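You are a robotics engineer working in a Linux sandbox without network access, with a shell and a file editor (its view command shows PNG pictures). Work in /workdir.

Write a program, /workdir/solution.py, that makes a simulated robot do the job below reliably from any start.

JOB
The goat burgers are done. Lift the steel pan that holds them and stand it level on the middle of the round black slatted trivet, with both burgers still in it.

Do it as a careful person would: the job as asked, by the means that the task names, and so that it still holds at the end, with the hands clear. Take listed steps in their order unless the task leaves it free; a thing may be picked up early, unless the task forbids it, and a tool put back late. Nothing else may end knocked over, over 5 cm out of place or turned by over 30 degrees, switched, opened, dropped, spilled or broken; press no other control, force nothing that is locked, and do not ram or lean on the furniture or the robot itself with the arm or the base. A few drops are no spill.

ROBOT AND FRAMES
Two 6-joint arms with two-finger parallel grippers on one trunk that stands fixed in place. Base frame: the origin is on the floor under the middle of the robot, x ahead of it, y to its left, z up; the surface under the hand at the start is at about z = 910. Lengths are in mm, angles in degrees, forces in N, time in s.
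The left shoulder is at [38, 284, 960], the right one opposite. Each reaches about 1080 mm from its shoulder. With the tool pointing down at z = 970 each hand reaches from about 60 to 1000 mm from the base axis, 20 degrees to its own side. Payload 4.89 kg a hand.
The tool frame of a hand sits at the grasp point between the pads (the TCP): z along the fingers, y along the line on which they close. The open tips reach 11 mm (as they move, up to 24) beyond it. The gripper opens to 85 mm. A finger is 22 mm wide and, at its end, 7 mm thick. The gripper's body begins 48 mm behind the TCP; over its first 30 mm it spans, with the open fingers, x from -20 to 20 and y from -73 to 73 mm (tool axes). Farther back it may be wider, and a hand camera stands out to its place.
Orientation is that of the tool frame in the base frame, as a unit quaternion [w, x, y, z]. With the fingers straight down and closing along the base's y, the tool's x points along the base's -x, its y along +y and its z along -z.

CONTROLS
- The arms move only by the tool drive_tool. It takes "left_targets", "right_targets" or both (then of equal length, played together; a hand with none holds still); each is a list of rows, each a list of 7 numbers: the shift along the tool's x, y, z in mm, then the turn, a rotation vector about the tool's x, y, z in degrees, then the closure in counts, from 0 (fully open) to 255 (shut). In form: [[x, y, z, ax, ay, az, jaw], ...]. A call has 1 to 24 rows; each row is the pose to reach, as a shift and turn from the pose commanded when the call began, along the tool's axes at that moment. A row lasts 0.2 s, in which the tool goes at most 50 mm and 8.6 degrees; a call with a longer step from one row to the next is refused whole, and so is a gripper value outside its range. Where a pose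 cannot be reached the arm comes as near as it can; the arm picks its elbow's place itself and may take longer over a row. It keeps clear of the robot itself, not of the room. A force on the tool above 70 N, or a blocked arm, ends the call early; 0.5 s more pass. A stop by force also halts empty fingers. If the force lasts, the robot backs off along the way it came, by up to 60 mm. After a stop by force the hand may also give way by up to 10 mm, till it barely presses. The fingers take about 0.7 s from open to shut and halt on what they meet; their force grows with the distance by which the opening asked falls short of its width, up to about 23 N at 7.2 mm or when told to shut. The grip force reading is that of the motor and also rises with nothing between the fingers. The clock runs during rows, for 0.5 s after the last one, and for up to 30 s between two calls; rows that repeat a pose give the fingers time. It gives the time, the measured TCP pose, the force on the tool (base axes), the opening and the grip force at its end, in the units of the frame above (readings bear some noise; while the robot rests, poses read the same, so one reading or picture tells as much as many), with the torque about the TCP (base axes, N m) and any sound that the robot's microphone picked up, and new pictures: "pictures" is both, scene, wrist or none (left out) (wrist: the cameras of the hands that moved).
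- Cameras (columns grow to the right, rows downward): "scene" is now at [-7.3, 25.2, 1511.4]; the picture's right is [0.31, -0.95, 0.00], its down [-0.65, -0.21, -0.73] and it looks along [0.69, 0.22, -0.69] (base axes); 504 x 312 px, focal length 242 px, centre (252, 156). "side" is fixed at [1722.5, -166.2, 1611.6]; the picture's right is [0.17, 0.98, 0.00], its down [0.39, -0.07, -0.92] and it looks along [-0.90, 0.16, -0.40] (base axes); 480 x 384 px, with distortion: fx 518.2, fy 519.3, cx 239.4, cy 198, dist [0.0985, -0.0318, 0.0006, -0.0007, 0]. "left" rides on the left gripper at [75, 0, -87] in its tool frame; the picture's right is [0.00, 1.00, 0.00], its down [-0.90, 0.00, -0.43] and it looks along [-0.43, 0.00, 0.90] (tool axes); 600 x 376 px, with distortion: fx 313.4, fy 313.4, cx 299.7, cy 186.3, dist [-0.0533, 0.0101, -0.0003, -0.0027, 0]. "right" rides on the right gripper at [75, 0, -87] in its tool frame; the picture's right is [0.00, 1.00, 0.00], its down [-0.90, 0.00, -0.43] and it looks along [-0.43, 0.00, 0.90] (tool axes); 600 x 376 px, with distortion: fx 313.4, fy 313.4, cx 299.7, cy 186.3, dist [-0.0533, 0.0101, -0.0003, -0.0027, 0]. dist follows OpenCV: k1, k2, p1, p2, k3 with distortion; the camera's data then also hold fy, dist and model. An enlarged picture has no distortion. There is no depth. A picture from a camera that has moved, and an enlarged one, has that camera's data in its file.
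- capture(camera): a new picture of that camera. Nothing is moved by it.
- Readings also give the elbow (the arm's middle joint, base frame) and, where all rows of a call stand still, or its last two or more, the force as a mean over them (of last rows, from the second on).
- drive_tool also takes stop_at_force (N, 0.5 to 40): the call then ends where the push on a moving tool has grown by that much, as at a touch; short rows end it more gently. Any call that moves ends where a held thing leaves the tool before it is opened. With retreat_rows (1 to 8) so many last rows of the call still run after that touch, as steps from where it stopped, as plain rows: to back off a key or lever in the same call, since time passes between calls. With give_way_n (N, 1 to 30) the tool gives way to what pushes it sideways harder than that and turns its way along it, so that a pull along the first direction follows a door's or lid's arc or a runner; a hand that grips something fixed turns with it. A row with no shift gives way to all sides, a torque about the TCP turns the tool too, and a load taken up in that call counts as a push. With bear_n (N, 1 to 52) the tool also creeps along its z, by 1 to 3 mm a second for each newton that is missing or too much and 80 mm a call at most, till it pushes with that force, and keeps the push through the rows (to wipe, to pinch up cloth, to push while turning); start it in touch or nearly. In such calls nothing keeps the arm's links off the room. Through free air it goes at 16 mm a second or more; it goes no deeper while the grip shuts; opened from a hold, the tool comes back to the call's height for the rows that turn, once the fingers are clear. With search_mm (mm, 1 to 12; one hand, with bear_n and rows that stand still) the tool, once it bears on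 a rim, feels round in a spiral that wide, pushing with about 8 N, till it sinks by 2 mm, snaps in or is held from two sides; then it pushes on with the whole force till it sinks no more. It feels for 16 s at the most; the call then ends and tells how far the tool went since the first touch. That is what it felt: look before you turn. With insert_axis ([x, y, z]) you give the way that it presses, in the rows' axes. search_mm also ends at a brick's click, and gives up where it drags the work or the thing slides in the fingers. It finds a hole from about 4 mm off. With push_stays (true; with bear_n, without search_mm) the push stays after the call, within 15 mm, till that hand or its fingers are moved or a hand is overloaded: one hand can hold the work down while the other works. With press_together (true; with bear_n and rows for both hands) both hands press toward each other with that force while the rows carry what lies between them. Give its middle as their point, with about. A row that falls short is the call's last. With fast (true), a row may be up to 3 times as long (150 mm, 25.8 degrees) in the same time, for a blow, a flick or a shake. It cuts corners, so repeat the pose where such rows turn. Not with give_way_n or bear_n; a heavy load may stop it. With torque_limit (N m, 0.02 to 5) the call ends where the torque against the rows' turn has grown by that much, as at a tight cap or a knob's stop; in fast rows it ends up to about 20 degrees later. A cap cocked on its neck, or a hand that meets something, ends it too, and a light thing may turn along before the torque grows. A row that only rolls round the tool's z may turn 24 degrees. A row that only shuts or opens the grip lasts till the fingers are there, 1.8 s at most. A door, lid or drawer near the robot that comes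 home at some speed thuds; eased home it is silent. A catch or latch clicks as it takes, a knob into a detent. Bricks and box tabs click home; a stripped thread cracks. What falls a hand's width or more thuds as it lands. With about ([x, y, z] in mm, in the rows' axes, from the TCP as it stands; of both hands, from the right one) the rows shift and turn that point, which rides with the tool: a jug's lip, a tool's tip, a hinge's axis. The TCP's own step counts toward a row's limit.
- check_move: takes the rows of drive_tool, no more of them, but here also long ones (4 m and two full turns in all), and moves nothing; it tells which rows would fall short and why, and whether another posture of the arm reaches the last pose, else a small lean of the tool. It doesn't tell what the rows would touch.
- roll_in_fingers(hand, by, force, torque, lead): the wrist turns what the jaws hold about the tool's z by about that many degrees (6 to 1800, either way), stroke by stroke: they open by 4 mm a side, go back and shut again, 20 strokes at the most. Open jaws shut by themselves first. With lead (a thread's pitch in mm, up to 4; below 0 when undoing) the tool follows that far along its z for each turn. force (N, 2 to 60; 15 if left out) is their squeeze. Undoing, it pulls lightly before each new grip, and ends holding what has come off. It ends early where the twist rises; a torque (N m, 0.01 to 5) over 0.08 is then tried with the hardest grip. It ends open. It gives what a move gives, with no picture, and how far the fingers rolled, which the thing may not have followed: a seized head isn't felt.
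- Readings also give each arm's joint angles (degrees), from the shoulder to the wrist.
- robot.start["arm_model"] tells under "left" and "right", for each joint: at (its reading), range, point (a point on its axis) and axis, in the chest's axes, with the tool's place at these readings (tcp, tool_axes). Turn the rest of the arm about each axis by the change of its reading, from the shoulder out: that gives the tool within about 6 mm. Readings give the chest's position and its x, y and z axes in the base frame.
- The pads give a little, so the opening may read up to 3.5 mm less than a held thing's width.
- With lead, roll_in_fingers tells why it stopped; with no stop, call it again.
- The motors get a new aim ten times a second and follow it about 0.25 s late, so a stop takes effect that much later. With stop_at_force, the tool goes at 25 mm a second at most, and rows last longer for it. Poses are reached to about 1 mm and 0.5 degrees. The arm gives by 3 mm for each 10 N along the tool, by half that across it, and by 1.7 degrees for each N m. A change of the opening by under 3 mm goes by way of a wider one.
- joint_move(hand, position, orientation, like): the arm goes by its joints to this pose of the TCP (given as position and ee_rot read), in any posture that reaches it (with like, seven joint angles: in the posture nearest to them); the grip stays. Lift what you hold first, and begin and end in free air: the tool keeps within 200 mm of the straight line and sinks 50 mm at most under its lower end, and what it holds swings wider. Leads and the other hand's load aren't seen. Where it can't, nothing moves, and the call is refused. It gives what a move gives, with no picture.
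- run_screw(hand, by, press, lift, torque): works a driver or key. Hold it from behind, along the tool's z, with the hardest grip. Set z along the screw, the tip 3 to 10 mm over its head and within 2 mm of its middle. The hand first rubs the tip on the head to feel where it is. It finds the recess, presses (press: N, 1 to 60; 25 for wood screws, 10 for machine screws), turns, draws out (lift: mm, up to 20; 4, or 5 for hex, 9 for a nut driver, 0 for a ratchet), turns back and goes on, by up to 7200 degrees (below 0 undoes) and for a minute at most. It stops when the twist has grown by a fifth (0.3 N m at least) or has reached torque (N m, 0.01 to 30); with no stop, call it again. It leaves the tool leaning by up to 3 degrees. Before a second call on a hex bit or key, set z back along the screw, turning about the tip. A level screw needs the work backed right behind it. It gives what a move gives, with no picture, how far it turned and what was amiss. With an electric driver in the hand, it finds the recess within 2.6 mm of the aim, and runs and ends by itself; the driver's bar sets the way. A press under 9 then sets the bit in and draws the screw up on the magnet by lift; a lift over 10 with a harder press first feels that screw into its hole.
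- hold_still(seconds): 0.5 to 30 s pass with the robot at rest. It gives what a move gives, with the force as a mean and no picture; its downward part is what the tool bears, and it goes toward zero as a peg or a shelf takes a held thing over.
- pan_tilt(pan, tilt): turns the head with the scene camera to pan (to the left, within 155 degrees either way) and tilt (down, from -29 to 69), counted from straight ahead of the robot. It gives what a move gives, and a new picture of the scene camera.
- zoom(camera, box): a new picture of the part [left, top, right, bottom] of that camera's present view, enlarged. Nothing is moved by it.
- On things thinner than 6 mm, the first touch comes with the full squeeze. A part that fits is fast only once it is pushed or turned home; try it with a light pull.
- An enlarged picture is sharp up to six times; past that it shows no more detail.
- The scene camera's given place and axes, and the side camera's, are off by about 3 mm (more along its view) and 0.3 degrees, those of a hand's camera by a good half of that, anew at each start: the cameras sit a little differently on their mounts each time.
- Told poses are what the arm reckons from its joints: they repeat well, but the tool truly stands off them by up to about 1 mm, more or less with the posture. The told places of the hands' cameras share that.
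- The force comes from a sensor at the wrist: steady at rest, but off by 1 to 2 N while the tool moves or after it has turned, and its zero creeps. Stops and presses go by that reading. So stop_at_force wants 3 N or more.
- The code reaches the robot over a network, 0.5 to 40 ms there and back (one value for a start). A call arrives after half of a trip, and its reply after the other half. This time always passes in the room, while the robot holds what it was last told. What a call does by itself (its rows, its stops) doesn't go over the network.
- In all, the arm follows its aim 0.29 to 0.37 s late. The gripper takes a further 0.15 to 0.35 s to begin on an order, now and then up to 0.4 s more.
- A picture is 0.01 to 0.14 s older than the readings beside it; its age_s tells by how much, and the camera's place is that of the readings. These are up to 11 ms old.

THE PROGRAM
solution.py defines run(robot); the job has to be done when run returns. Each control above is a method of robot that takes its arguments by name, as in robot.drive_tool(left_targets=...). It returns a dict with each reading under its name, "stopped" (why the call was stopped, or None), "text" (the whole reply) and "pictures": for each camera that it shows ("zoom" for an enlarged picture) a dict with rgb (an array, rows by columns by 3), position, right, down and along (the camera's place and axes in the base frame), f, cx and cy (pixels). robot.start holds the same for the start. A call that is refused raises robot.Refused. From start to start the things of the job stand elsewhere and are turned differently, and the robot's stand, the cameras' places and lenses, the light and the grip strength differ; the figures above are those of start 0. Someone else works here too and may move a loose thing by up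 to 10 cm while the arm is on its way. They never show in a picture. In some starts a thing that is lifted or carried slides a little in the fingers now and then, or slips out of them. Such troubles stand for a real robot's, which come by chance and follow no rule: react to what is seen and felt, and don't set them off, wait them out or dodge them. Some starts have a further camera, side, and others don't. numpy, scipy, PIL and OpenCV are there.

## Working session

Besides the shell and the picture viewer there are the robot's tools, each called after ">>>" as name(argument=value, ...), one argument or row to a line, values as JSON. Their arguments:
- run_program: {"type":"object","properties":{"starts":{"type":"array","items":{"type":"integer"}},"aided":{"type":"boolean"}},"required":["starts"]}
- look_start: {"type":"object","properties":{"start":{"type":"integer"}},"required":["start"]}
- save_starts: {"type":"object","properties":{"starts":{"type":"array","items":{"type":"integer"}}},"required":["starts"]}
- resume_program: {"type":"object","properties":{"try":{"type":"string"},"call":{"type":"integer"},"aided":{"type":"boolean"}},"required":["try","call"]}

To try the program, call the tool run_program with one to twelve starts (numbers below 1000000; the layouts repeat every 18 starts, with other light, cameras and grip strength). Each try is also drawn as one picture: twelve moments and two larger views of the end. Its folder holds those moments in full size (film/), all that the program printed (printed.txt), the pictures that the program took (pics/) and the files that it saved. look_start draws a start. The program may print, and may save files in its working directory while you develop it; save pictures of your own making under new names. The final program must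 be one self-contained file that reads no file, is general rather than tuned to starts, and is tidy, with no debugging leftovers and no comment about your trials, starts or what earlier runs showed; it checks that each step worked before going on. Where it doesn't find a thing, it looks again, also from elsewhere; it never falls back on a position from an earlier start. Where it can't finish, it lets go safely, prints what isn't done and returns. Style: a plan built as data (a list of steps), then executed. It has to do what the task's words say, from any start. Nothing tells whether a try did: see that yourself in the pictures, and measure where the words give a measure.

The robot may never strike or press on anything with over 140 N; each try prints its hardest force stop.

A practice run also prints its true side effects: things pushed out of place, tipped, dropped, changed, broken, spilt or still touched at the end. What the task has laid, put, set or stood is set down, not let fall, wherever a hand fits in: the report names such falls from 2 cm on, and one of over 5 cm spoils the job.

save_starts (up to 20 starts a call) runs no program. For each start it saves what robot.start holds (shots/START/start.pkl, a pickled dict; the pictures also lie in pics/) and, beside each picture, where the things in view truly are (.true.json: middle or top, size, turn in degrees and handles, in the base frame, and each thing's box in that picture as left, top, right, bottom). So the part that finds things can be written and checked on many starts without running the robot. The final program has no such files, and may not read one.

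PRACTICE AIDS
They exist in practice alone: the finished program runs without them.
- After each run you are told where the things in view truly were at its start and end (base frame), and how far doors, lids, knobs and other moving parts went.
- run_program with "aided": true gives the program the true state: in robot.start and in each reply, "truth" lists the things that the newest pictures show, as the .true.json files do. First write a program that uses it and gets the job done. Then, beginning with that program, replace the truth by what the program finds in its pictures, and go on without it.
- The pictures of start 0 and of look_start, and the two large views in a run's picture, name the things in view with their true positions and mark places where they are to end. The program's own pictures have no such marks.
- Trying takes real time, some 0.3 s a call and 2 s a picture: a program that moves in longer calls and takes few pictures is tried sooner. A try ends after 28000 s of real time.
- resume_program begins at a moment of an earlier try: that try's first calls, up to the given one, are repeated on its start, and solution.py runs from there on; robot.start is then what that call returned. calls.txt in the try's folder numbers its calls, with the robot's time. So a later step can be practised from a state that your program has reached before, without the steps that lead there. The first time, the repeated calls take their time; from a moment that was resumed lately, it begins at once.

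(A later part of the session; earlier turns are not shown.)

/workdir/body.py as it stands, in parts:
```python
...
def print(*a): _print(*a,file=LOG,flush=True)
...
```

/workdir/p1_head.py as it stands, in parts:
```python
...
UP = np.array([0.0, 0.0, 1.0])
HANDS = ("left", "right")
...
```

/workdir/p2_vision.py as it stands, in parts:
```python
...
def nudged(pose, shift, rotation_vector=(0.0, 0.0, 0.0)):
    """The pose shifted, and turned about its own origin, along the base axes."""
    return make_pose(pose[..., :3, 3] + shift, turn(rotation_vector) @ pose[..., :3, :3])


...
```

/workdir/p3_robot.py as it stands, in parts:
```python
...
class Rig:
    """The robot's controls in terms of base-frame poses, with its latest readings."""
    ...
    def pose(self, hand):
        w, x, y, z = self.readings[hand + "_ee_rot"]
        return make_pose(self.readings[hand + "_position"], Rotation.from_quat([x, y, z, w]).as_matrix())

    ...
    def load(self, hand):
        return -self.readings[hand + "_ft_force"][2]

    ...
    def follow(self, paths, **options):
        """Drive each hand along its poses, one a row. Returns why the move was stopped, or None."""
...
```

>>> run_program(
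  starts=[42,43,44,45,46,47,1048,1049,1050,1051,1052,1053],
)

```text
start 42: the program ran to its end; ended at 52 s after 75 calls; force stops 0; side effects: none; picture: runs/017_start42/film.png
truly, at the start (base frame, mm): saute pan middle [543.0, 280.0, 1045.0], turned 137.0 degrees; trivet top [528.0, -169.0, 928.0], turned -101.0 degrees; goat burger middle [629.0, 245.0, 991.0]; induction hob minus key middle [438.0, 187.0, 971.0], slid to -0.0 (shut 0.0, open 2.0); induction hob plus key middle [438.0, 137.0, 971.0], slid to -0.0 (shut 0.0, open 2.0); goat burger middle [651.0, 154.0, 991.0]; induction hob middle [596.0, 192.0, 940.0], turned 90.0 degrees; induction hob power key middle [438.0, 87.0, 971.0], slid to -0.0 (shut 0.0, open 2.0); trivet middle [528.0, -169.0, 919.0], turned -101.0 degrees; lid middle [885.0, 112.0, 1157.0], turned 85.0 degrees; dip spoon middle [676.0, 476.0, 949.0], turned -138.0 degrees
truly, at the end (base frame, mm): saute pan middle [496.0, -51.0, 1002.0], turned 105.0 degrees; trivet top [528.0, -169.0, 928.0], turned -101.0 degrees; induction hob power key middle [438.0, 87.0, 971.0], slid to -0.0 (shut 0.0, open 2.0); induction hob plus key middle [438.0, 137.0, 971.0], slid to -0.0 (shut 0.0, open 2.0); goat burger middle [520.0, -215.0, 948.0]; induction hob minus key middle [438.0, 187.0, 971.0], slid to -0.0 (shut 0.0, open 2.0); goat burger middle [550.0, -126.0, 948.0]; trivet middle [528.0, -169.0, 919.0], turned -101.0 degrees; induction hob middle [596.0, 192.0, 940.0], turned 90.0 degrees; induction hob plug middle [850.0, -313.0, 978.0], turned -180.0 degrees; induction hob cord middle [806.0, -118.0, 917.0]; lid middle [885.0, 112.0, 1157.0], turned 85.0 degrees; utensil drawer middle [584.0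, -80.0, 779.0], slid to 0.0 (shut 0.0, open 420.0)
truly, parts that move: induction hob minus key slides from 0 (shut) to 2 (open) mm: -0 at the start, -0 to -0 on the way, -0 at the end; induction hob plus key slides from 0 (shut) to 2 (open) mm: -0 at the start, -0 to -0 on the way, -0 at the end; induction hob power key slides from 0 (shut) to 2 (open) mm: -0 at the start, -0 to -0 on the way, -0 at the end; utensil drawer slides from 0 (shut) to 420 (open) mm: 0 at the start, 0 to 0 on the way, 0 at the end; cutlery drawer slides from 0 (shut) to 420 (open) mm: 0 at the start, 0 to 0 on the way, 0 at the end
Done: the pan stands 1 mm from the trivet's middle, +3 mm from its top and tilted by 0.4 degrees, with both burgers in it.

start 43: the program ran to its end; ended at 50 s after 73 calls; force stops 0; side effects: none; picture: runs/017_start43/film.png
truly, at the start (base frame, mm): saute pan middle [543.0, 230.0, 1045.0], turned 137.0 degrees; trivet top [459.0, -190.0, 928.0], turned -39.0 degrees; trivet middle [459.0, -190.0, 919.0], turned -39.0 degrees; induction hob power key middle [438.0, 37.0, 971.0], slid to -0.0 (shut 0.0, open 2.0); induction hob minus key middle [438.0, 137.0, 971.0], slid to -0.0 (shut 0.0, open 2.0); induction hob plus key middle [438.0, 87.0, 971.0], slid to -0.0 (shut 0.0, open 2.0); goat burger middle [651.0, 104.0, 991.0]; goat burger middle [629.0, 195.0, 991.0]; induction hob middle [596.0, 142.0, 940.0], turned 90.0 degrees
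truly, at the end (base frame, mm): saute pan middle [424.0, -71.0, 1002.0], turned 104.0 degrees; trivet top [459.0, -190.0, 928.0], turned -39.0 degrees; induction hob power key middle [438.0, 37.0, 971.0], slid to -0.0 (shut 0.0, open 2.0); induction hob plus key middle [438.0, 87.0, 971.0], slid to -0.0 (shut 0.0, open 2.0); induction hob minus key middle [438.0, 137.0, 971.0], slid to -0.0 (shut 0.0, open 2.0); goat burger middle [446.0, -236.0, 948.0]; goat burger middle [477.0, -147.0, 948.0]; trivet middle [459.0, -190.0, 919.0], turned -39.0 degrees; induction hob middle [596.0, 142.0, 940.0], turned 90.0 degrees; induction hob plug middle [850.0, -363.0, 978.0], turned -180.0 degrees; induction hob cord middle [806.0, -168.0, 917.0]
truly, parts that move: induction hob power key slides from 0 (shut) to 2 (open) mm: -0 at the start, -0 to -0 on the way, -0 at the end; induction hob minus key slides from 0 (shut) to 2 (open) mm: -0 at the start, -0 to -0 on the way, -0 at the end; induction hob plus key slides from 0 (shut) to 2 (open) mm: -0 at the start, -0 to -0 on the way, -0 at the end; cutlery drawer slides from 0 (shut) to 420 (open) mm: 0 at the start, 0 to 0 on the way, 0 at the end; utensil drawer slides from 0 (shut) to 420 (open) mm: 0 at the start, 0 to 0 on the way, 0 at the end
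Done: the pan stands 2 mm from the trivet's middle, -1 mm from its top and tilted by 0.5 degrees, with both burgers in it.

start 44: the program ran to its end; ended at 50 s after 71 calls; force stops 0; side effects: none; picture: runs/017_start44/film.png
truly, at the start (base frame, mm): saute pan middle [593.0, 330.0, 1045.0], turned 137.0 degrees; trivet top [647.0, -80.0, 928.0], turned 70.0 degrees; induction hob minus key middle [488.0, 237.0, 971.0], slid to -0.0 (shut 0.0, open 2.0); induction hob plus key middle [488.0, 187.0, 971.0], slid to -0.0 (shut 0.0, open 2.0); induction hob power key middle [488.0, 137.0, 971.0], slid to -0.0 (shut 0.0, open 2.0); goat burger middle [679.0, 296.0, 991.0]; goat burger middle [701.0, 204.0, 991.0]; induction hob middle [646.0, 242.0, 940.0], turned 90.0 degrees; trivet middle [647.0, -80.0, 919.0], turned 70.0 degrees
truly, at the end (base frame, mm): saute pan middle [616.0, 41.0, 1002.0], turned 104.0 degrees; trivet top [647.0, -80.0, 928.0], turned 70.0 degrees; induction hob power key middle [488.0, 137.0, 971.0], slid to -0.0 (shut 0.0, open 2.0); induction hob plus key middle [488.0, 187.0, 971.0], slid to -0.0 (shut 0.0, open 2.0); goat burger middle [638.0, -123.0, 948.0]; induction hob minus key middle [488.0, 237.0, 971.0], slid to -0.0 (shut 0.0, open 2.0); induction hob middle [646.0, 242.0, 940.0], turned 90.0 degrees; goat burger middle [670.0, -35.0, 948.0]; trivet middle [647.0, -80.0, 919.0], turned 70.0 degrees; induction hob plug middle [900.0, -263.0, 978.0], turned -180.0 degrees; lid middle [935.0, 162.0, 1157.0], turned 85.0 degrees; induction hob cord middle [856.0, -67.0, 917.0]; oil bottle middle [935.0, 162.0, 1036.0], turned 85.0 degrees; utensil drawer middle [634.0, -30.0, 779.0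], slid to 0.0 (shut 0.0, open 420.0); pepper mill middle [1040.0, -40.0, 1000.0], turned 90.0 degrees
truly, parts that move: induction hob minus key slides from 0 (shut) to 2 (open) mm: -0 at the start, -0 to -0 on the way, -0 at the end; induction hob plus key slides from 0 (shut) to 2 (open) mm: -0 at the start, -0 to -0 on the way, -0 at the end; induction hob power key slides from 0 (shut) to 2 (open) mm: -0 at the start, -0 to -0 on the way, -0 at the end; utensil drawer slides from 0 (shut) to 420 (open) mm: 0 at the start, 0 to 0 on the way, 0 at the end; cutlery drawer slides from 0 (shut) to 420 (open) mm: 0 at the start, 0 to 0 on the way, 0 at the end
Done: the pan stands 3 mm from the trivet's middle, +4 mm from its top and tilted by 0.6 degrees, with both burgers in it.

start 45: the program ran to its end; ended at 51 s after 74 calls; force stops 0; side effects: none; picture: runs/017_start45/film.png
truly, at the start (base frame, mm): saute pan middle [593.0, 280.0, 1045.0], turned 137.0 degrees; trivet top [552.0, -189.0, 928.0], turned -54.0 degrees; induction hob minus key middle [488.0, 187.0, 971.0], slid to -0.0 (shut 0.0, open 2.0); induction hob plus key middle [488.0, 137.0, 971.0], slid to -0.0 (shut 0.0, open 2.0); induction hob power key middle [488.0, 87.0, 971.0], slid to -0.0 (shut 0.0, open 2.0); trivet middle [552.0, -189.0, 919.0], turned -54.0 degrees; goat burger middle [679.0, 245.0, 991.0]; induction hob middle [646.0, 192.0, 940.0], turned 90.0 degrees; goat burger middle [701.0, 154.0, 991.0]
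truly, at the end (base frame, mm): saute pan middle [520.0, -68.0, 1002.0], turned 104.0 degrees; trivet top [552.0, -189.0, 928.0], turned -54.0 degrees; induction hob power key middle [488.0, 87.0, 971.0], slid to -0.0 (shut 0.0, open 2.0); induction hob plus key middle [488.0, 137.0, 971.0], slid to -0.0 (shut 0.0, open 2.0); goat burger middle [541.0, -233.0, 948.0]; induction hob minus key middle [488.0, 187.0, 971.0], slid to -0.0 (shut 0.0, open 2.0); goat burger middle [573.0, -144.0, 948.0]; trivet middle [552.0, -189.0, 919.0], turned -54.0 degrees; induction hob middle [646.0, 192.0, 940.0], turned 90.0 degrees; induction hob plug middle [900.0, -313.0, 978.0], turned -180.0 degrees; induction hob cord middle [856.0, -118.0, 917.0]; utensil drawer middle [634.0, -80.0, 779.0], slid to 0.0 (shut 0.0, open 420.0); lid middle [935.0, 112.0, 1157.0], turned 85.0 degrees
truly, parts that move: induction hob minus key slides from 0 (shut) to 2 (open) mm: -0 at the start, -0 to -0 on the way, -0 at the end; induction hob plus key slides from 0 (shut) to 2 (open) mm: -0 at the start, -0 to -0 on the way, -0 at the end; induction hob power key slides from 0 (shut) to 2 (open) mm: -0 at the start, -0 to -0 on the way, -0 at the end; utensil drawer slides from 0 (shut) to 420 (open) mm: 0 at the start, 0 to 0 on the way, 0 at the end; cutlery drawer slides from 0 (shut) to 420 (open) mm: 0 at the start, 0 to 0 on the way, 0 at the end
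Done: the pan stands 5 mm from the trivet's middle, +2 mm from its top and tilted by 0.2 degrees, with both burgers in it.

start 46: the program ran to its end; ended at 50 s after 73 calls; force stops 0; side effects: none; picture: runs/017_start46/film.png
truly, at the start (base frame, mm): saute pan middle [493.0, 230.0, 1045.0], turned 137.0 degrees; trivet top [438.0, -221.0, 928.0], turned -149.0 degrees; induction hob minus key middle [388.0, 137.0, 971.0], slid to -0.0 (shut 0.0, open 2.0); induction hob plus key middle [388.0, 87.0, 971.0], slid to -0.0 (shut 0.0, open 2.0); induction hob power key middle [388.0, 37.0, 971.0], slid to -0.0 (shut 0.0, open 2.0); trivet middle [438.0, -221.0, 919.0], turned -149.0 degrees; goat burger middle [579.0, 195.0, 991.0]; goat burger middle [601.0, 104.0, 991.0]; induction hob middle [546.0, 142.0, 940.0], turned 90.0 degrees; induction hob plug middle [800.0, -363.0, 978.0], turned -180.0 degrees; induction hob cord middle [756.0, -168.0, 917.0]
truly, at the end (base frame, mm): saute pan middle [409.0, -104.0, 1002.0], turned 105.0 degrees; trivet top [438.0, -221.0, 928.0], turned -149.0 degrees; induction hob power key middle [388.0, 37.0, 971.0], slid to -0.0 (shut 0.0, open 2.0); induction hob plus key middle [388.0, 87.0, 971.0], slid to -0.0 (shut 0.0, open 2.0); goat burger middle [432.0, -268.0, 948.0]; induction hob minus key middle [388.0, 137.0, 971.0], slid to -0.0 (shut 0.0, open 2.0); goat burger middle [463.0, -179.0, 948.0]; trivet middle [438.0, -221.0, 919.0], turned -149.0 degrees; induction hob middle [546.0, 142.0, 940.0], turned 90.0 degrees; induction hob plug middle [800.0, -363.0, 978.0], turned -180.0 degrees; induction hob cord middle [756.0, -168.0, 917.0]; utensil drawer middle [534.0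, -130.0, 779.0], slid to 0.0 (shut 0.0, open 420.0)
truly, parts that move: induction hob minus key slides from 0 (shut) to 2 (open) mm: -0 at the start, -0 to -0 on the way, -0 at the end; induction hob plus key slides from 0 (shut) to 2 (open) mm: -0 at the start, -0 to -0 on the way, -0 at the end; induction hob power key slides from 0 (shut) to 2 (open) mm: -0 at the start, -0 to -0 on the way, -0 at the end; utensil drawer slides from 0 (shut) to 420 (open) mm: 0 at the start, 0 to 0 on the way, 0 at the end; cutlery drawer slides from 0 (shut) to 420 (open) mm: 0 at the start, 0 to 0 on the way, 0 at the end
Done: the pan stands 2 mm from the trivet's middle, +2 mm from its top and tilted by 0.2 degrees, with both burgers in it.

start 47: the program ran to its end; ended at 51 s after 70 calls; force stops 0; side effects: none; picture: runs/017_start47/film.png
truly, at the start (base frame, mm): saute pan middle [543.0, 330.0, 1045.0], turned 137.0 degrees; trivet top [610.0, -100.0, 928.0], turned -32.0 degrees; induction hob minus key middle [438.0, 237.0, 971.0], slid to -0.0 (shut 0.0, open 2.0); induction hob plus key middle [438.0, 187.0, 971.0], slid to -0.0 (shut 0.0, open 2.0); induction hob power key middle [438.0, 137.0, 971.0], slid to -0.0 (shut 0.0, open 2.0); goat burger middle [629.0, 295.0, 991.0]; goat burger middle [651.0, 204.0, 991.0]; induction hob middle [596.0, 242.0, 940.0], turned 90.0 degrees; trivet middle [610.0, -100.0, 919.0], turned -32.0 degrees
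truly, at the end (base frame, mm): saute pan middle [576.0, 18.0, 1002.0], turned 105.0 degrees; trivet top [610.0, -100.0, 928.0], turned -32.0 degrees; induction hob power key middle [438.0, 137.0, 971.0], slid to -0.0 (shut 0.0, open 2.0); goat burger middle [600.0, -146.0, 948.0]; induction hob plus key middle [438.0, 187.0, 971.0], slid to -0.0 (shut 0.0, open 2.0); induction hob minus key middle [438.0, 237.0, 971.0], slid to -0.0 (shut 0.0, open 2.0); induction hob middle [596.0, 242.0, 940.0], turned 90.0 degrees; goat burger middle [630.0, -57.0, 948.0]; trivet middle [610.0, -100.0, 919.0], turned -32.0 degrees; induction hob plug middle [850.0, -263.0, 978.0], turned -180.0 degrees; lid middle [885.0, 162.0, 1157.0], turned 85.0 degrees; induction hob cord middle [806.0, -68.0, 917.0]; oil bottle middle [885.0, 162.0, 1036.0], turned 85.0 degrees; utensil drawer middle [584.0, -30.0, 779.0], slid to 0.0 (shut 0.0, open 420.0); pepper mill middle [990.0, -40.0, 1000.0], turned 90.0 degrees
truly, parts that move: induction hob minus key slides from 0 (shut) to 2 (open) mm: -0 at the start, -0 to -0 on the way, -0 at the end; induction hob plus key slides from 0 (shut) to 2 (open) mm: -0 at the start, -0 to -0 on the way, -0 at the end; induction hob power key slides from 0 (shut) to 2 (open) mm: -0 at the start, -0 to -0 on the way, -0 at the end; utensil drawer slides from 0 (shut) to 420 (open) mm: 0 at the start, 0 to 0 on the way, 0 at the end; cutlery drawer slides from 0 (shut) to 420 (open) mm: 0 at the start, 0 to 0 on the way, 0 at the end
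Done: the pan stands 1 mm from the trivet's middle, +2 mm from its top and tilted by 0.7 degrees, with both burgers in it.

start 1048: the program ran to its end; ended at 85 s after 111 calls; force stops 0; side effects: none; picture: runs/017_start1048/film.png
truly, at the start (base frame, mm): saute pan middle [593.0, 280.0, 1045.0], turned 137.0 degrees; trivet top [582.0, -159.0, 928.0], turned 51.0 degrees; induction hob minus key middle [488.0, 187.0, 971.0], slid to -0.0 (shut 0.0, open 2.0); induction hob plus key middle [488.0, 137.0, 971.0], slid to -0.0 (shut 0.0, open 2.0); induction hob power key middle [488.0, 87.0, 971.0], slid to -0.0 (shut 0.0, open 2.0); goat burger middle [679.0, 245.0, 991.0]; induction hob middle [646.0, 192.0, 940.0], turned 90.0 degrees; goat burger middle [701.0, 154.0, 991.0]; trivet middle [582.0, -159.0, 919.0], turned 51.0 degrees
truly, at the end (base frame, mm): saute pan middle [549.0, -40.0, 1002.0], turned 104.0 degrees; trivet top [582.0, -159.0, 928.0], turned 51.0 degrees; induction hob power key middle [488.0, 87.0, 971.0], slid to -0.0 (shut 0.0, open 2.0); induction hob plus key middle [488.0, 137.0, 971.0], slid to -0.0 (shut 0.0, open 2.0); goat burger middle [574.0, -217.0, 948.0]; induction hob minus key middle [488.0, 187.0, 971.0], slid to -0.0 (shut 0.0, open 2.0); goat burger middle [604.0, -123.0, 948.0]; trivet middle [582.0, -159.0, 919.0], turned 51.0 degrees; induction hob middle [646.0, 192.0, 940.0], turned 90.0 degrees; induction hob plug middle [900.0, -313.0, 978.0], turned -180.0 degrees; induction hob cord middle [856.0, -118.0, 917.0]; utensil drawer middle [634.0, -80.0, 779.0], slid to 0.0 (shut 0.0, open 420.0)
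truly, parts that move: induction hob minus key slides from 0 (shut) to 2 (open) mm: -0 at the start, -0 to -0 on the way, -0 at the end; induction hob plus key slides from 0 (shut) to 2 (open) mm: -0 at the start, -0 to -0 on the way, -0 at the end; induction hob power key slides from 0 (shut) to 2 (open) mm: -0 at the start, -0 to -0 on the way, -0 at the end; utensil drawer slides from 0 (shut) to 420 (open) mm: 0 at the start, 0 to 0 on the way, 0 at the end; cutlery drawer slides from 0 (shut) to 420 (open) mm: 0 at the start, 0 to 0 on the way, 0 at the end
At the step 'carry', the pan is out of the right hand; going on from 'find pan'.
At the step 'carry', the pan is out of the right hand; going on from 'find pan'.
Done: the pan stands 2 mm from the trivet's middle, +2 mm from its top and tilted by 0.8 degrees, with both burgers in it.

start 1049: the program ran to its end; ended at 50 s after 71 calls; force stops 0; side effects: none; picture: runs/017_start1049/film.png
truly, at the start (base frame, mm): saute pan middle [543.0, 230.0, 1045.0], turned 137.0 degrees; trivet top [544.0, -168.0, 928.0], turned 53.0 degrees; induction hob minus key middle [438.0, 137.0, 971.0], slid to -0.0 (shut 0.0, open 2.0); induction hob plus key middle [438.0, 87.0, 971.0], slid to -0.0 (shut 0.0, open 2.0); induction hob power key middle [438.0, 37.0, 971.0], slid to -0.0 (shut 0.0, open 2.0); goat burger middle [629.0, 196.0, 991.0]; induction hob middle [596.0, 142.0, 940.0], turned 90.0 degrees; goat burger middle [651.0, 104.0, 991.0]; trivet middle [544.0, -168.0, 919.0], turned 53.0 degrees
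truly, at the end (base frame, mm): saute pan middle [514.0, -49.0, 1002.0], turned 105.0 degrees; trivet top [544.0, -168.0, 928.0], turned 53.0 degrees; induction hob power key middle [438.0, 37.0, 971.0], slid to -0.0 (shut 0.0, open 2.0); induction hob plus key middle [438.0, 87.0, 971.0], slid to -0.0 (shut 0.0, open 2.0); induction hob minus key middle [438.0, 137.0, 971.0], slid to -0.0 (shut 0.0, open 2.0); goat burger middle [536.0, -214.0, 948.0]; induction hob middle [596.0, 142.0, 940.0], turned 90.0 degrees; goat burger middle [568.0, -125.0, 948.0]; trivet middle [544.0, -168.0, 919.0], turned 53.0 degrees; induction hob plug middle [850.0, -363.0, 978.0], turned -180.0 degrees; induction hob cord middle [806.0, -167.0, 917.0]; lid middle [885.0, 62.0, 1157.0], turned 85.0 degrees; oil bottle middle [885.0, 62.0, 1036.0], turned 85.0 degrees; utensil drawer middle [584.0, -130.0, 779.0], slid to 0.0 (shut 0.0, open 420.0)
truly, parts that move: induction hob minus key slides from 0 (shut) to 2 (open) mm: -0 at the start, -0 to -0 on the way, -0 at the end; induction hob plus key slides from 0 (shut) to 2 (open) mm: -0 at the start, -0 to -0 on the way, -0 at the end; induction hob power key slides from 0 (shut) to 2 (open) mm: -0 at the start, -0 to -0 on the way, -0 at the end; utensil drawer slides from 0 (shut) to 420 (open) mm: 0 at the start, 0 to 0 on the way, 0 at the end; cutlery drawer slides from 0 (shut) to 420 (open) mm: 0 at the start, 0 to 0 on the way, 0 at the end
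Done: the pan stands 0 mm from the trivet's middle, +3 mm from its top and tilted by 0.7 degrees, with both burgers in it.

start 1050: the program ran to its end; ended at 91 s after 118 calls; force stops 0; side effects: none; picture: runs/017_start1050/film.png
truly, at the start (base frame, mm): saute pan middle [543.0, 280.0, 1045.0], turned 137.0 degrees; trivet top [528.0, -169.0, 928.0], turned -101.0 degrees; goat burger middle [629.0, 246.0, 991.0]; induction hob minus key middle [438.0, 187.0, 971.0], slid to -0.0 (shut 0.0, open 2.0); induction hob plus key middle [438.0, 137.0, 971.0], slid to -0.0 (shut 0.0, open 2.0); goat burger middle [651.0, 154.0, 991.0]; induction hob middle [596.0, 192.0, 940.0], turned 90.0 degrees; induction hob power key middle [438.0, 87.0, 971.0], slid to -0.0 (shut 0.0, open 2.0); trivet middle [528.0, -169.0, 919.0], turned -101.0 degrees; dip spoon middle [676.0, 476.0, 949.0], turned -138.0 degrees; lid middle [885.0, 112.0, 1157.0], turned 85.0 degrees
truly, at the end (base frame, mm): saute pan middle [495.0, -49.0, 1002.0], turned 104.0 degrees; trivet top [528.0, -169.0, 928.0], turned -101.0 degrees; induction hob power key middle [438.0, 87.0, 971.0], slid to -0.0 (shut 0.0, open 2.0); induction hob plus key middle [438.0, 137.0, 971.0], slid to -0.0 (shut 0.0, open 2.0); goat burger middle [518.0, -215.0, 948.0]; induction hob minus key middle [438.0, 187.0, 971.0], slid to -0.0 (shut 0.0, open 2.0); goat burger middle [549.0, -125.0, 948.0]; trivet middle [528.0, -169.0, 919.0], turned -101.0 degrees; induction hob middle [596.0, 192.0, 940.0], turned 90.0 degrees; induction hob plug middle [850.0, -313.0, 978.0], turned -180.0 degrees; induction hob cord middle [806.0, -117.0, 917.0]; lid middle [885.0, 112.0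, 1157.0], turned 85.0 degrees; utensil drawer middle [584.0, -80.0, 779.0], slid to 0.0 (shut 0.0, open 420.0)
truly, parts that move: induction hob minus key slides from 0 (shut) to 2 (open) mm: -0 at the start, -0 to -0 on the way, -0 at the end; induction hob plus key slides from 0 (shut) to 2 (open) mm: -0 at the start, -0 to -0 on the way, -0 at the end; induction hob power key slides from 0 (shut) to 2 (open) mm: -0 at the start, -0 to -0 on the way, -0 at the end; utensil drawer slides from 0 (shut) to 420 (open) mm: 0 at the start, 0 to 0 on the way, 0 at the end; cutlery drawer slides from 0 (shut) to 420 (open) mm: 0 at the start, 0 to 0 on the way, 0 at the end
At the step 'lift', the pan is out of the right hand; going on from 'find pan'.
At the step 'set down', the trivet does not take the pan's weight; going on from 'lift'.
Done: the pan stands 2 mm from the trivet's middle, +2 mm from its top and tilted by 0.4 degrees, with both burgers in it.

start 1051: the program ran to its end; ended at 53 s after 73 calls; force stops 0; side effects: none; picture: runs/017_start1051/film.png
truly, at the start (base frame, mm): saute pan middle [543.0, 230.0, 1045.0], turned 137.0 degrees; trivet top [459.0, -190.0, 928.0], turned -39.0 degrees; goat burger middle [629.0, 196.0, 991.0]; induction hob minus key middle [438.0, 137.0, 971.0], slid to -0.0 (shut 0.0, open 2.0); induction hob plus key middle [438.0, 87.0, 971.0], slid to -0.0 (shut 0.0, open 2.0); induction hob middle [596.0, 142.0, 940.0], turned 90.0 degrees; goat burger middle [651.0, 104.0, 991.0]; induction hob power key middle [438.0, 37.0, 971.0], slid to -0.0 (shut 0.0, open 2.0); trivet middle [459.0, -190.0, 919.0], turned -39.0 degrees; dip spoon middle [676.0, 426.0, 949.0], turned -138.0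 degrees; lid middle [885.0, 62.0, 1157.0], turned 85.0 degrees; dip bowl middle [735.0, 485.0, 935.0], turned 90.0 degrees
truly, at the end (base frame, mm): saute pan middle [426.0, -72.0, 1002.0], turned 105.0 degrees; trivet top [459.0, -190.0, 928.0], turned -39.0 degrees; induction hob power key middle [438.0, 37.0, 971.0], slid to -0.0 (shut 0.0, open 2.0); induction hob plus key middle [438.0, 87.0, 971.0], slid to -0.0 (shut 0.0, open 2.0); induction hob minus key middle [438.0, 137.0, 971.0], slid to -0.0 (shut 0.0, open 2.0); goat burger middle [448.0, -236.0, 948.0]; goat burger middle [479.0, -148.0, 948.0]; trivet middle [459.0, -190.0, 919.0], turned -39.0 degrees; induction hob middle [596.0, 142.0, 940.0], turned 90.0 degrees; induction hob plug middle [850.0, -363.0, 978.0], turned -180.0 degrees; induction hob cord middle [806.0, -167.0, 917.0]
truly, parts that move: induction hob minus key slides from 0 (shut) to 2 (open) mm: -0 at the start, -0 to -0 on the way, -0 at the end; induction hob plus key slides from 0 (shut) to 2 (open) mm: -0 at the start, -0 to -0 on the way, -0 at the end; induction hob power key slides from 0 (shut) to 2 (open) mm: -0 at the start, -0 to -0 on the way, -0 at the end; cutlery drawer slides from 0 (shut) to 420 (open) mm: 0 at the start, 0 to 0 on the way, 0 at the end; utensil drawer slides from 0 (shut) to 420 (open) mm: 0 at the start, 0 to 0 on the way, 0 at the end
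Done: the pan stands 1 mm from the trivet's middle, -1 mm from its top and tilted by 0.2 degrees, with both burgers in it.

start 1052: the program ran to its end; ended at 87 s after 112 calls; force stops 0; side effects: none; picture: runs/017_start1052/film.png
truly, at the start (base frame, mm): saute pan middle [593.0, 330.0, 1045.0], turned 137.0 degrees; trivet top [647.0, -80.0, 928.0], turned 70.0 degrees; induction hob minus key middle [488.0, 237.0, 971.0], slid to -0.0 (shut 0.0, open 2.0); induction hob plus key middle [488.0, 187.0, 971.0], slid to -0.0 (shut 0.0, open 2.0); induction hob power key middle [488.0, 137.0, 971.0], slid to -0.0 (shut 0.0, open 2.0); goat burger middle [679.0, 295.0, 991.0]; induction hob middle [646.0, 242.0, 940.0], turned 90.0 degrees; goat burger middle [701.0, 204.0, 991.0]; dip spoon middle [726.0, 526.0, 949.0], turned -138.0 degrees; trivet middle [647.0, -80.0, 919.0], turned 70.0 degrees
truly, at the end (base frame, mm): saute pan middle [618.0, 40.0, 1002.0], turned 104.0 degrees; trivet top [647.0, -80.0, 928.0], turned 70.0 degrees; induction hob power key middle [488.0, 137.0, 971.0], slid to -0.0 (shut 0.0, open 2.0); induction hob plus key middle [488.0, 187.0, 971.0], slid to -0.0 (shut 0.0, open 2.0); goat burger middle [639.0, -126.0, 948.0]; induction hob minus key middle [488.0, 237.0, 971.0], slid to -0.0 (shut 0.0, open 2.0); induction hob middle [646.0, 242.0, 940.0], turned 90.0 degrees; goat burger middle [671.0, -35.0, 948.0]; trivet middle [647.0, -80.0, 919.0], turned 70.0 degrees; induction hob plug middle [900.0, -263.0, 978.0], turned -180.0 degrees; lid middle [935.0, 162.0, 1157.0], turned 85.0 degrees; induction hob cord middle [856.0, -68.0, 917.0]; oil bottle middle [935.0, 162.0, 1036.0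], turned 85.0 degrees; utensil drawer middle [634.0, -30.0, 779.0], slid to 0.0 (shut 0.0, open 420.0); pepper mill middle [1040.0, -40.0, 1000.0], turned 90.0 degrees
truly, parts that move: induction hob minus key slides from 0 (shut) to 2 (open) mm: -0 at the start, -0 to -0 on the way, -0 at the end; induction hob plus key slides from 0 (shut) to 2 (open) mm: -0 at the start, -0 to -0 on the way, -0 at the end; induction hob power key slides from 0 (shut) to 2 (open) mm: -0 at the start, -0 to -0 on the way, -0 at the end; utensil drawer slides from 0 (shut) to 420 (open) mm: 0 at the start, 0 to 0 on the way, 0 at the end; cutlery drawer slides from 0 (shut) to 420 (open) mm: 0 at the start, 0 to 0 on the way, 0 at the end
At the step 'lift', the pan has slid in the fingers; going on from 'empty hands'.
At the step 'carry', the pan is out of the left hand; going on from 'find pan'.
Done: the pan stands 4 mm from the trivet's middle, +3 mm from its top and tilted by 0.6 degrees, with both burgers in it.

start 1053: the program ran to its end; ended at 69 s after 89 calls; force stops 0; side effects: none; picture: runs/017_start1053/film.png
truly, at the start (base frame, mm): saute pan middle [593.0, 280.0, 1045.0], turned 137.0 degrees; trivet top [552.0, -189.0, 928.0], turned -54.0 degrees; induction hob minus key middle [488.0, 187.0, 971.0], slid to -0.0 (shut 0.0, open 2.0); induction hob plus key middle [488.0, 137.0, 971.0], slid to -0.0 (shut 0.0, open 2.0); induction hob power key middle [488.0, 87.0, 971.0], slid to -0.0 (shut 0.0, open 2.0); trivet middle [552.0, -189.0, 919.0], turned -54.0 degrees; goat burger middle [679.0, 245.0, 991.0]; induction hob middle [646.0, 192.0, 940.0], turned 90.0 degrees; goat burger middle [701.0, 154.0, 991.0]
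truly, at the end (base frame, mm): saute pan middle [520.0, -72.0, 1002.0], turned 105.0 degrees; trivet top [552.0, -189.0, 928.0], turned -54.0 degrees; induction hob power key middle [488.0, 87.0, 971.0], slid to -0.0 (shut 0.0, open 2.0); induction hob plus key middle [488.0, 137.0, 971.0], slid to -0.0 (shut 0.0, open 2.0); goat burger middle [544.0, -237.0, 948.0]; induction hob minus key middle [488.0, 187.0, 971.0], slid to -0.0 (shut 0.0, open 2.0); goat burger middle [574.0, -147.0, 948.0]; trivet middle [552.0, -189.0, 919.0], turned -54.0 degrees; induction hob middle [646.0, 192.0, 940.0], turned 90.0 degrees; induction hob plug middle [900.0, -313.0, 978.0], turned -180.0 degrees; induction hob cord middle [856.0, -118.0, 917.0]; utensil drawer middle [634.0, -80.0, 779.0], slid to 0.0 (shut 0.0, open 420.0); lid middle [935.0, 112.0, 1157.0], turned 85.0 degrees
truly, parts that move: induction hob minus key slides from 0 (shut) to 2 (open) mm: -0 at the start, -0 to -0 on the way, -0 at the end; induction hob plus key slides from 0 (shut) to 2 (open) mm: -0 at the start, -0 to -0 on the way, -0 at the end; induction hob power key slides from 0 (shut) to 2 (open) mm: -0 at the start, -0 to -0 on the way, -0 at the end; utensil drawer slides from 0 (shut) to 420 (open) mm: 0 at the start, 0 to 0 on the way, 0 at the end; cutlery drawer slides from 0 (shut) to 420 (open) mm: 0 at the start, 0 to 0 on the way, 0 at the end
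At the step 'carry', the pan is out of the left hand; going on from 'find pan'.
Done: the pan stands 1 mm from the trivet's middle, +2 mm from its top and tilted by 0.2 degrees, with both burgers in it.
```

```bash
cd /workdir && cat > chk.py <<'E'
import numpy as np,sys
rows={42:(496,-51,105,528,-169),43:(424,-71,104,459,-190),44:(616,41,104,647,-80),45:(520,-68,104,552,-189),46:(409,-104,105,438,-221),47:(576,18,105,610,-100),1048:(549,-40,104,582,-159),1049:(514,-49,105,544,-168),1050:(495,-49,104,528,-169),1051:(426,-72,105,459,-190),1052:(618,40,104,647,-80),1053:(520,-72,105,552,-189)}
for s,(x,y,a,tx,ty) in rows.items():
    c=np.array([x,y])-122.5*np.array([np.cos(np.radians(a)),np.sin(np.radians(a))])
    print(s,round(float(np.hypot(c[0]-tx,c[1]-ty)),1))
E
python chk.py; sed -n 80,118p runs/017_start1050/calls.txt | cut -c1-200; ls runs/017_start1050/pics | grep png | tail -30 | tr '\n' ' '
```

```text
42 0.4
43 5.4
44 2.5
45 3.2
46 3.0
47 2.3
1048 3.4
1049 1.8
1050 3.6
1051 1.3
1052 1.3
1053 1.4
80 61.2 s drive_tool
81 62.3 s drive_tool
82 63.4 s drive_tool
83 64.5 s drive_tool
84 65.6 s drive_tool
85 66.7 s drive_tool
86 67.8 s drive_tool
87 70.7 s drive_tool
88 70.8 s zoom
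89 70.8 s capture
90 70.9 s capture
91 73.5 s drive_tool
92 73.5 s zoom
93 73.6 s capture
94 73.7 s capture
95 74.8 s drive_tool
96 74.8 s zoom
97 74.9 s capture
98 74.9 s capture
99 75.0 s zoom
100 78.2 s drive_tool
101 78.2 s zoom
102 78.3 s capture
103 78.3 s capture
104 80.8 s drive_tool
105 81.9 s drive_tool
106 83.0 s drive_tool
107 83.1 s zoom
108 83.1 s capture
109 83.2 s capture
110 85.7 s drive_tool
111 87.8 s drive_tool
112 89.2 s drive_tool
113 89.2 s zoom
114 89.2 s capture
115 89.3 s capture
116 90.5 s zoom
117 90.5 s capture
118 90.6 s capture
073_zoom.png 075_zoom.png 076_left.png 077_right.png 078_zoom.png 081_zoom.png 082_left.png 083_right.png 099_zoom.png 100_left.png 101_right.png 104_zoom.png 105_left.png 106_right.png 108_zoom.png 109_left.png 110_right.png 111_zoom.png 113_zoom.png 114_left.png 115_right.png 120_zoom.png 121_left.png 122_right.png 127_zoom.png 128_left.png 129_right.png 130_zoom.png 131_left.png 132_right.png 
```

View /workdir/runs/016_start37/pics/011_right.png

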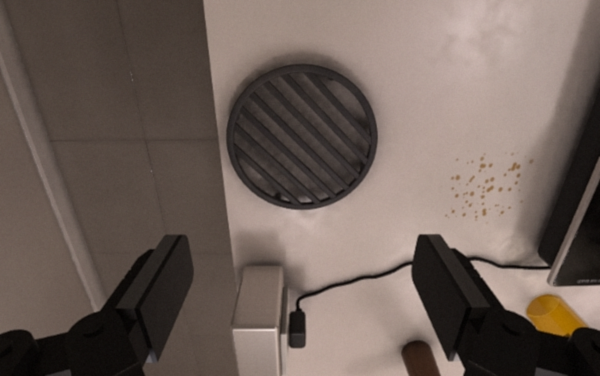

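View /workdir/runs/017_start1050/film.png

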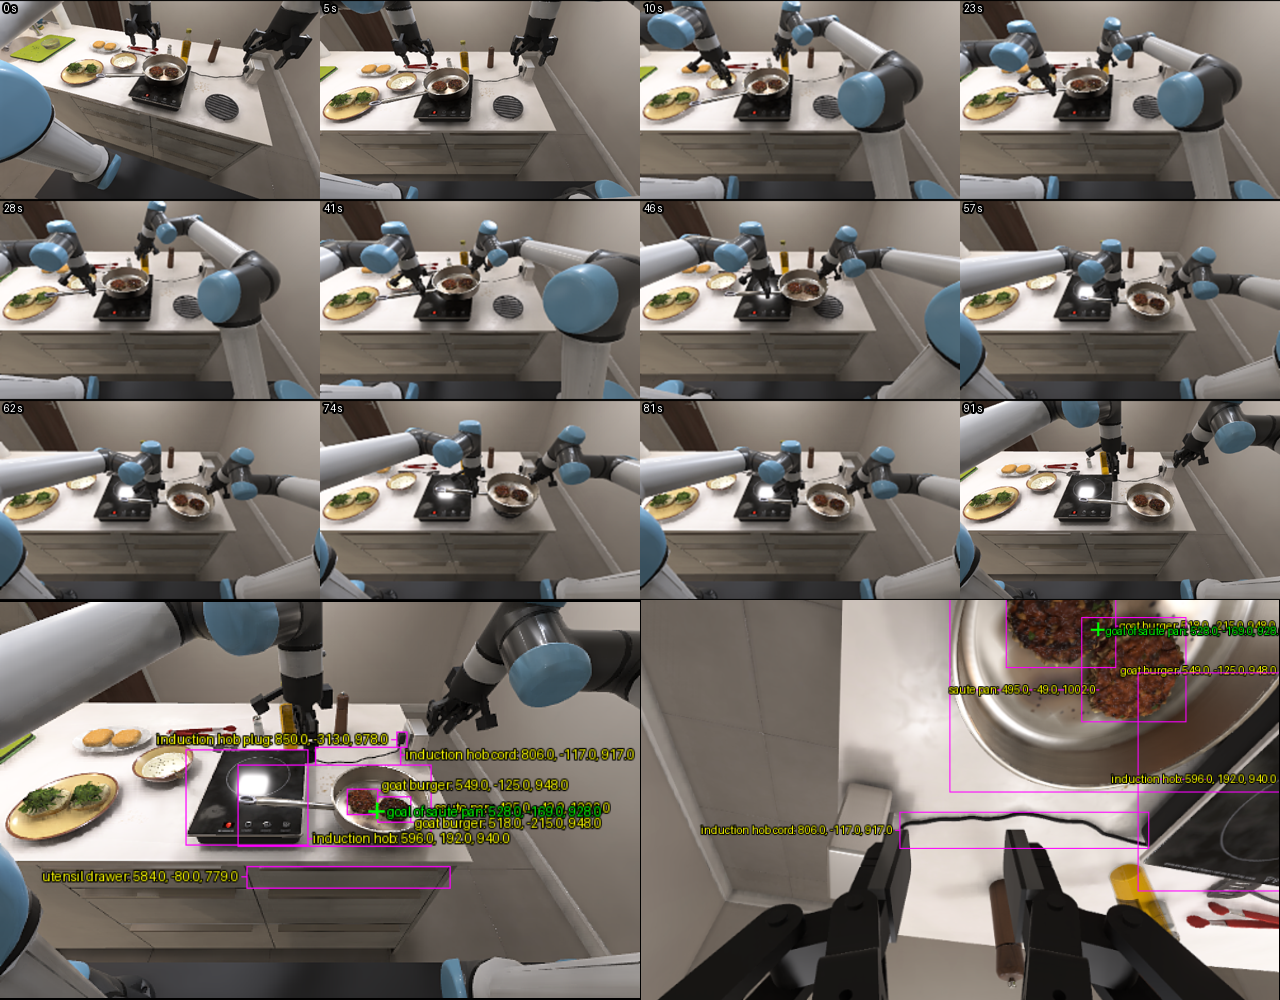

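```bash
cd /workdir && cp solution.py final_v1.py && ls runs/017_start1050; sed -n 66,88p runs/017_start1050/calls.txt; cat > solution.py <<'E'
def run(robot):
    s=robot.start
    for k in ('time_s','stopped','left_position','right_position','left_ft_force','right_ft_force','left_moment','right_moment','left_finger_gap','right_finger_gap','left_finger_force','right_finger_force'):
        print(k,s.get(k),end='; ')
E
```

```text
calls.txt
film
film.png
pics
printed.txt
solution.py
66 48.3 s zoom
67 50.3 s drive_tool
68 50.3 s zoom
69 50.3 s capture
70 50.4 s capture
71 51.7 s zoom
72 54.9 s drive_tool
73 54.9 s zoom
74 55.0 s capture
75 55.0 s capture
76 56.8 s drive_tool
77 57.9 s drive_tool
78 59.0 s drive_tool
79 60.1 s drive_tool
80 61.2 s drive_tool
81 62.3 s drive_tool
82 63.4 s drive_tool
83 64.5 s drive_tool
84 65.6 s drive_tool
85 66.7 s drive_tool
86 67.8 s drive_tool
87 70.7 s drive_tool
88 70.8 s zoom
```

>>> resume_program(
  try="017_start1050",
  call=72,
)

```text
start 1050: the program ran to its end; ended at 55 s after 0 calls; force stops 0; side effects: pan is still touched; picture: runs/018_start1050/film.png
truly, at the start (base frame, mm): saute pan middle [543.0, 280.0, 1045.0], turned 137.0 degrees; trivet top [528.0, -169.0, 928.0], turned -101.0 degrees; goat burger middle [629.0, 246.0, 991.0]; induction hob minus key middle [438.0, 187.0, 971.0], slid to -0.0 (shut 0.0, open 2.0); induction hob plus key middle [438.0, 137.0, 971.0], slid to -0.0 (shut 0.0, open 2.0); goat burger middle [651.0, 154.0, 991.0]; induction hob middle [596.0, 192.0, 940.0], turned 90.0 degrees; induction hob power key middle [438.0, 87.0, 971.0], slid to -0.0 (shut 0.0, open 2.0); trivet middle [528.0, -169.0, 919.0], turned -101.0 degrees; dip spoon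 middle [676.0, 476.0, 949.0], turned -138.0 degrees; lid middle [885.0, 112.0, 1157.0], turned 85.0 degrees
truly, at the end (base frame, mm): saute pan middle [495.0, -49.0, 1020.0], turned 104.0 degrees; trivet top [528.0, -169.0, 928.0], turned -101.0 degrees; induction hob power key middle [438.0, 87.0, 971.0], slid to -0.0 (shut 0.0, open 2.0); goat burger middle [518.0, -216.0, 967.0]; induction hob plus key middle [438.0, 137.0, 971.0], slid to -0.0 (shut 0.0, open 2.0); trivet middle [528.0, -169.0, 919.0], turned -101.0 degrees; induction hob minus key middle [438.0, 187.0, 971.0], slid to -0.0 (shut 0.0, open 2.0); goat burger middle [549.0, -126.0, 967.0]; induction hob middle [596.0, 192.0, 940.0], turned 90.0 degrees; induction hob plug middle [850.0, -313.0, 978.0], turned -180.0 degrees; utensil drawer middle [584.0, -80.0, 779.0], slid to 0.0 (shut 0.0, open 420.0); induction hob cord middle [806.0, -117.0, 917.0]; oil bottle middle [885.0, 112.0, 1036.0], turned 85.0 degrees; lid middle [885.0, 112.0, 1157.0], turned 85.0 degrees
truly, parts that move: induction hob minus key slides from 0 (shut) to 2 (open) mm: -0 at the start, -0 to -0 on the way, -0 at the end; induction hob plus key slides from 0 (shut) to 2 (open) mm: -0 at the start, -0 to -0 on the way, -0 at the end; induction hob power key slides from 0 (shut) to 2 (open) mm: -0 at the start, -0 to -0 on the way, -0 at the end; utensil drawer slides from 0 (shut) to 420 (open) mm: 0 at the start, 0 to 0 on the way, 0 at the end; cutlery drawer slides from 0 (shut) to 420 (open) mm: 0 at the start, 0 to 0 on the way, 0 at the end
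time_s 54.9; stopped None; left_position [474.9, 30.2, 1028.5]; right_position [561.9, -290.0, 1018.6]; left_ft_force [1.6, 0.6, -6.9]; right_ft_force [-2.0, -1.5, -8.5]; left_moment [-0.07, -0.1, 0.05]; right_moment [0.27, -0.01, 0.7]; left_finger_gap 24.4; right_finger_gap 5.7; left_finger_force 32.1; right_finger_force 30.8;
```

>>> resume_program(
  try="017_start1050",
  call=76,
)

```text
start 1050: the program ran to its end; ended at 57 s after 0 calls; force stops 0; side effects: pan is still touched; picture: runs/019_start1050/film.png
truly, at the start (base frame, mm): saute pan middle [543.0, 280.0, 1045.0], turned 137.0 degrees; trivet top [528.0, -169.0, 928.0], turned -101.0 degrees; goat burger middle [629.0, 246.0, 991.0]; induction hob minus key middle [438.0, 187.0, 971.0], slid to -0.0 (shut 0.0, open 2.0); induction hob plus key middle [438.0, 137.0, 971.0], slid to -0.0 (shut 0.0, open 2.0); goat burger middle [651.0, 154.0, 991.0]; induction hob middle [596.0, 192.0, 940.0], turned 90.0 degrees; induction hob power key middle [438.0, 87.0, 971.0], slid to -0.0 (shut 0.0, open 2.0); trivet middle [528.0, -169.0, 919.0], turned -101.0 degrees; dip spoon middle [676.0, 476.0, 949.0], turned -138.0 degrees; lid middle [885.0, 112.0, 1157.0], turned 85.0 degrees
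truly, at the end (base frame, mm): saute pan middle [496.0, -49.0, 1006.0], turned 105.0 degrees; trivet top [528.0, -169.0, 928.0], turned -101.0 degrees; goat burger middle [519.0, -215.0, 949.0]; trivet middle [528.0, -169.0, 919.0], turned -101.0 degrees; goat burger middle [550.0, -125.0, 950.0]; induction hob middle [596.0, 192.0, 940.0], turned 90.0 degrees; utensil drawer middle [584.0, -80.0, 779.0], slid to 0.0 (shut 0.0, open 420.0); induction hob plug middle [850.0, -313.0, 978.0], turned -180.0 degrees; induction hob cord middle [806.0, -117.0, 917.0]; oil bottle middle [885.0, 112.0, 1036.0], turned 85.0 degrees; lid middle [885.0, 112.0, 1157.0], turned 85.0 degrees
truly, parts that move: induction hob minus key slides from 0 (shut) to 2 (open) mm: -0 at the start, -0 to -0 on the way, -0 at the end; induction hob plus key slides from 0 (shut) to 2 (open) mm: -0 at the start, -0 to -0 on the way, -0 at the end; induction hob power key slides from 0 (shut) to 2 (open) mm: -0 at the start, -0 to -0 on the way, -0 at the end; utensil drawer slides from 0 (shut) to 420 (open) mm: 0 at the start, 0 to 0 on the way, 0 at the end
time_s 57.1; stopped stopped in row 8 (right hand): the force on the tool changed by as much as was asked; the commanded pose now lies on the row's line, as far along as the tool got; left_position [475.1, 30.0, 1015.5]; right_position [563.1, -289.8, 1005.8]; left_ft_force [1.3, 0.8, -8.2]; right_ft_force [-1.1, -0.4, -5.3]; left_moment [0.01, -0.09, -0.01]; right_moment [0.05, 0.25, 0.61]; left_finger_gap 24.4; right_finger_gap 5.7; left_finger_force 32.1; right_finger_force 30.5;
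```

>>> resume_program(
  try="017_start1050",
  call=86,
)

```text
start 1050: the program ran to its end; ended at 69 s after 0 calls; force stops 0; side effects: pan is still touched; picture: runs/020_start1050/film.png
truly, at the start (base frame, mm): saute pan middle [543.0, 280.0, 1045.0], turned 137.0 degrees; trivet top [528.0, -169.0, 928.0], turned -101.0 degrees; goat burger middle [629.0, 246.0, 991.0]; induction hob minus key middle [438.0, 187.0, 971.0], slid to -0.0 (shut 0.0, open 2.0); induction hob plus key middle [438.0, 137.0, 971.0], slid to -0.0 (shut 0.0, open 2.0); goat burger middle [651.0, 154.0, 991.0]; induction hob middle [596.0, 192.0, 940.0], turned 90.0 degrees; induction hob power key middle [438.0, 87.0, 971.0], slid to -0.0 (shut 0.0, open 2.0); trivet middle [528.0, -169.0, 919.0], turned -101.0 degrees; dip spoon middle [676.0, 476.0, 949.0], turned -138.0 degrees; lid middle [885.0, 112.0, 1157.0], turned 85.0 degrees
truly, at the end (base frame, mm): saute pan middle [495.0, -50.0, 1002.0], turned 105.0 degrees; trivet top [528.0, -169.0, 928.0], turned -101.0 degrees; goat burger middle [518.0, -216.0, 948.0]; trivet middle [528.0, -169.0, 919.0], turned -101.0 degrees; goat burger middle [549.0, -126.0, 948.0]; induction hob middle [596.0, 192.0, 940.0], turned 90.0 degrees; utensil drawer middle [584.0, -80.0, 779.0], slid to 0.0 (shut 0.0, open 420.0); induction hob plug middle [850.0, -313.0, 978.0], turned -180.0 degrees; induction hob cord middle [806.0, -117.0, 917.0]; oil bottle middle [885.0, 112.0, 1036.0], turned 85.0 degrees; lid middle [885.0, 112.0, 1157.0], turned 85.0 degrees
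truly, parts that move: induction hob minus key slides from 0 (shut) to 2 (open) mm: -0 at the start, -0 to -0 on the way, -0 at the end; induction hob plus key slides from 0 (shut) to 2 (open) mm: -0 at the start, -0 to -0 on the way, -0 at the end; induction hob power key slides from 0 (shut) to 2 (open) mm: -0 at the start, -0 to -0 on the way, -0 at the end; utensil drawer slides from 0 (shut) to 420 (open) mm: 0 at the start, 0 to 0 on the way, 0 at the end
time_s 68.7; stopped None; left_position [475.1, 29.7, 1010.4]; right_position [562.8, -290.2, 999.8]; left_ft_force [2.1, 3.4, 20.1]; right_ft_force [-1.9, -1.9, 6.9]; left_moment [0.14, 0.06, 0.01]; right_moment [0.22, -0.16, 0.68]; left_finger_gap 24.4; right_finger_gap 5.7; left_finger_force 32.1; right_finger_force 30.6;
```

```bash
cd /workdir && cp final_v1.py solution.py && cat >> solution.py <<'E'

def run(robot):
    robot.start.setdefault("pictures",{})
    robot.start["pictures"]["scene"]=robot.capture(camera="scene")["pictures"]["scene"]
    rig=Rig(robot); rig.opening={h:0.0 for h in HANDS}
    borne={"left":6.9,"right":8.5}
    for i in range(14):
        relief = {hand: borne[hand] - rig.load(hand) for hand in HANDS}
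        bearing = [hand for hand in relief if relief[hand] < 5.0 and rig.load(hand) > 3.0]
        print(i,[(rig.pose(h)[2,3],rig.load(h)) for h in HANDS],bearing)
        if not bearing or sum(relief.values()) > 25.0:
            break
        rig.follow({hand: [nudged(rig.aim[hand], -1.2 * UP)] * 2 for hand in bearing})
    for i in range(4):
        rig.readings.update(robot.hold_still(seconds=0.5))
        print('still',[(rig.pose(h)[2,3],rig.load(h)) for h in HANDS])
E
```

```text
(no output)
```

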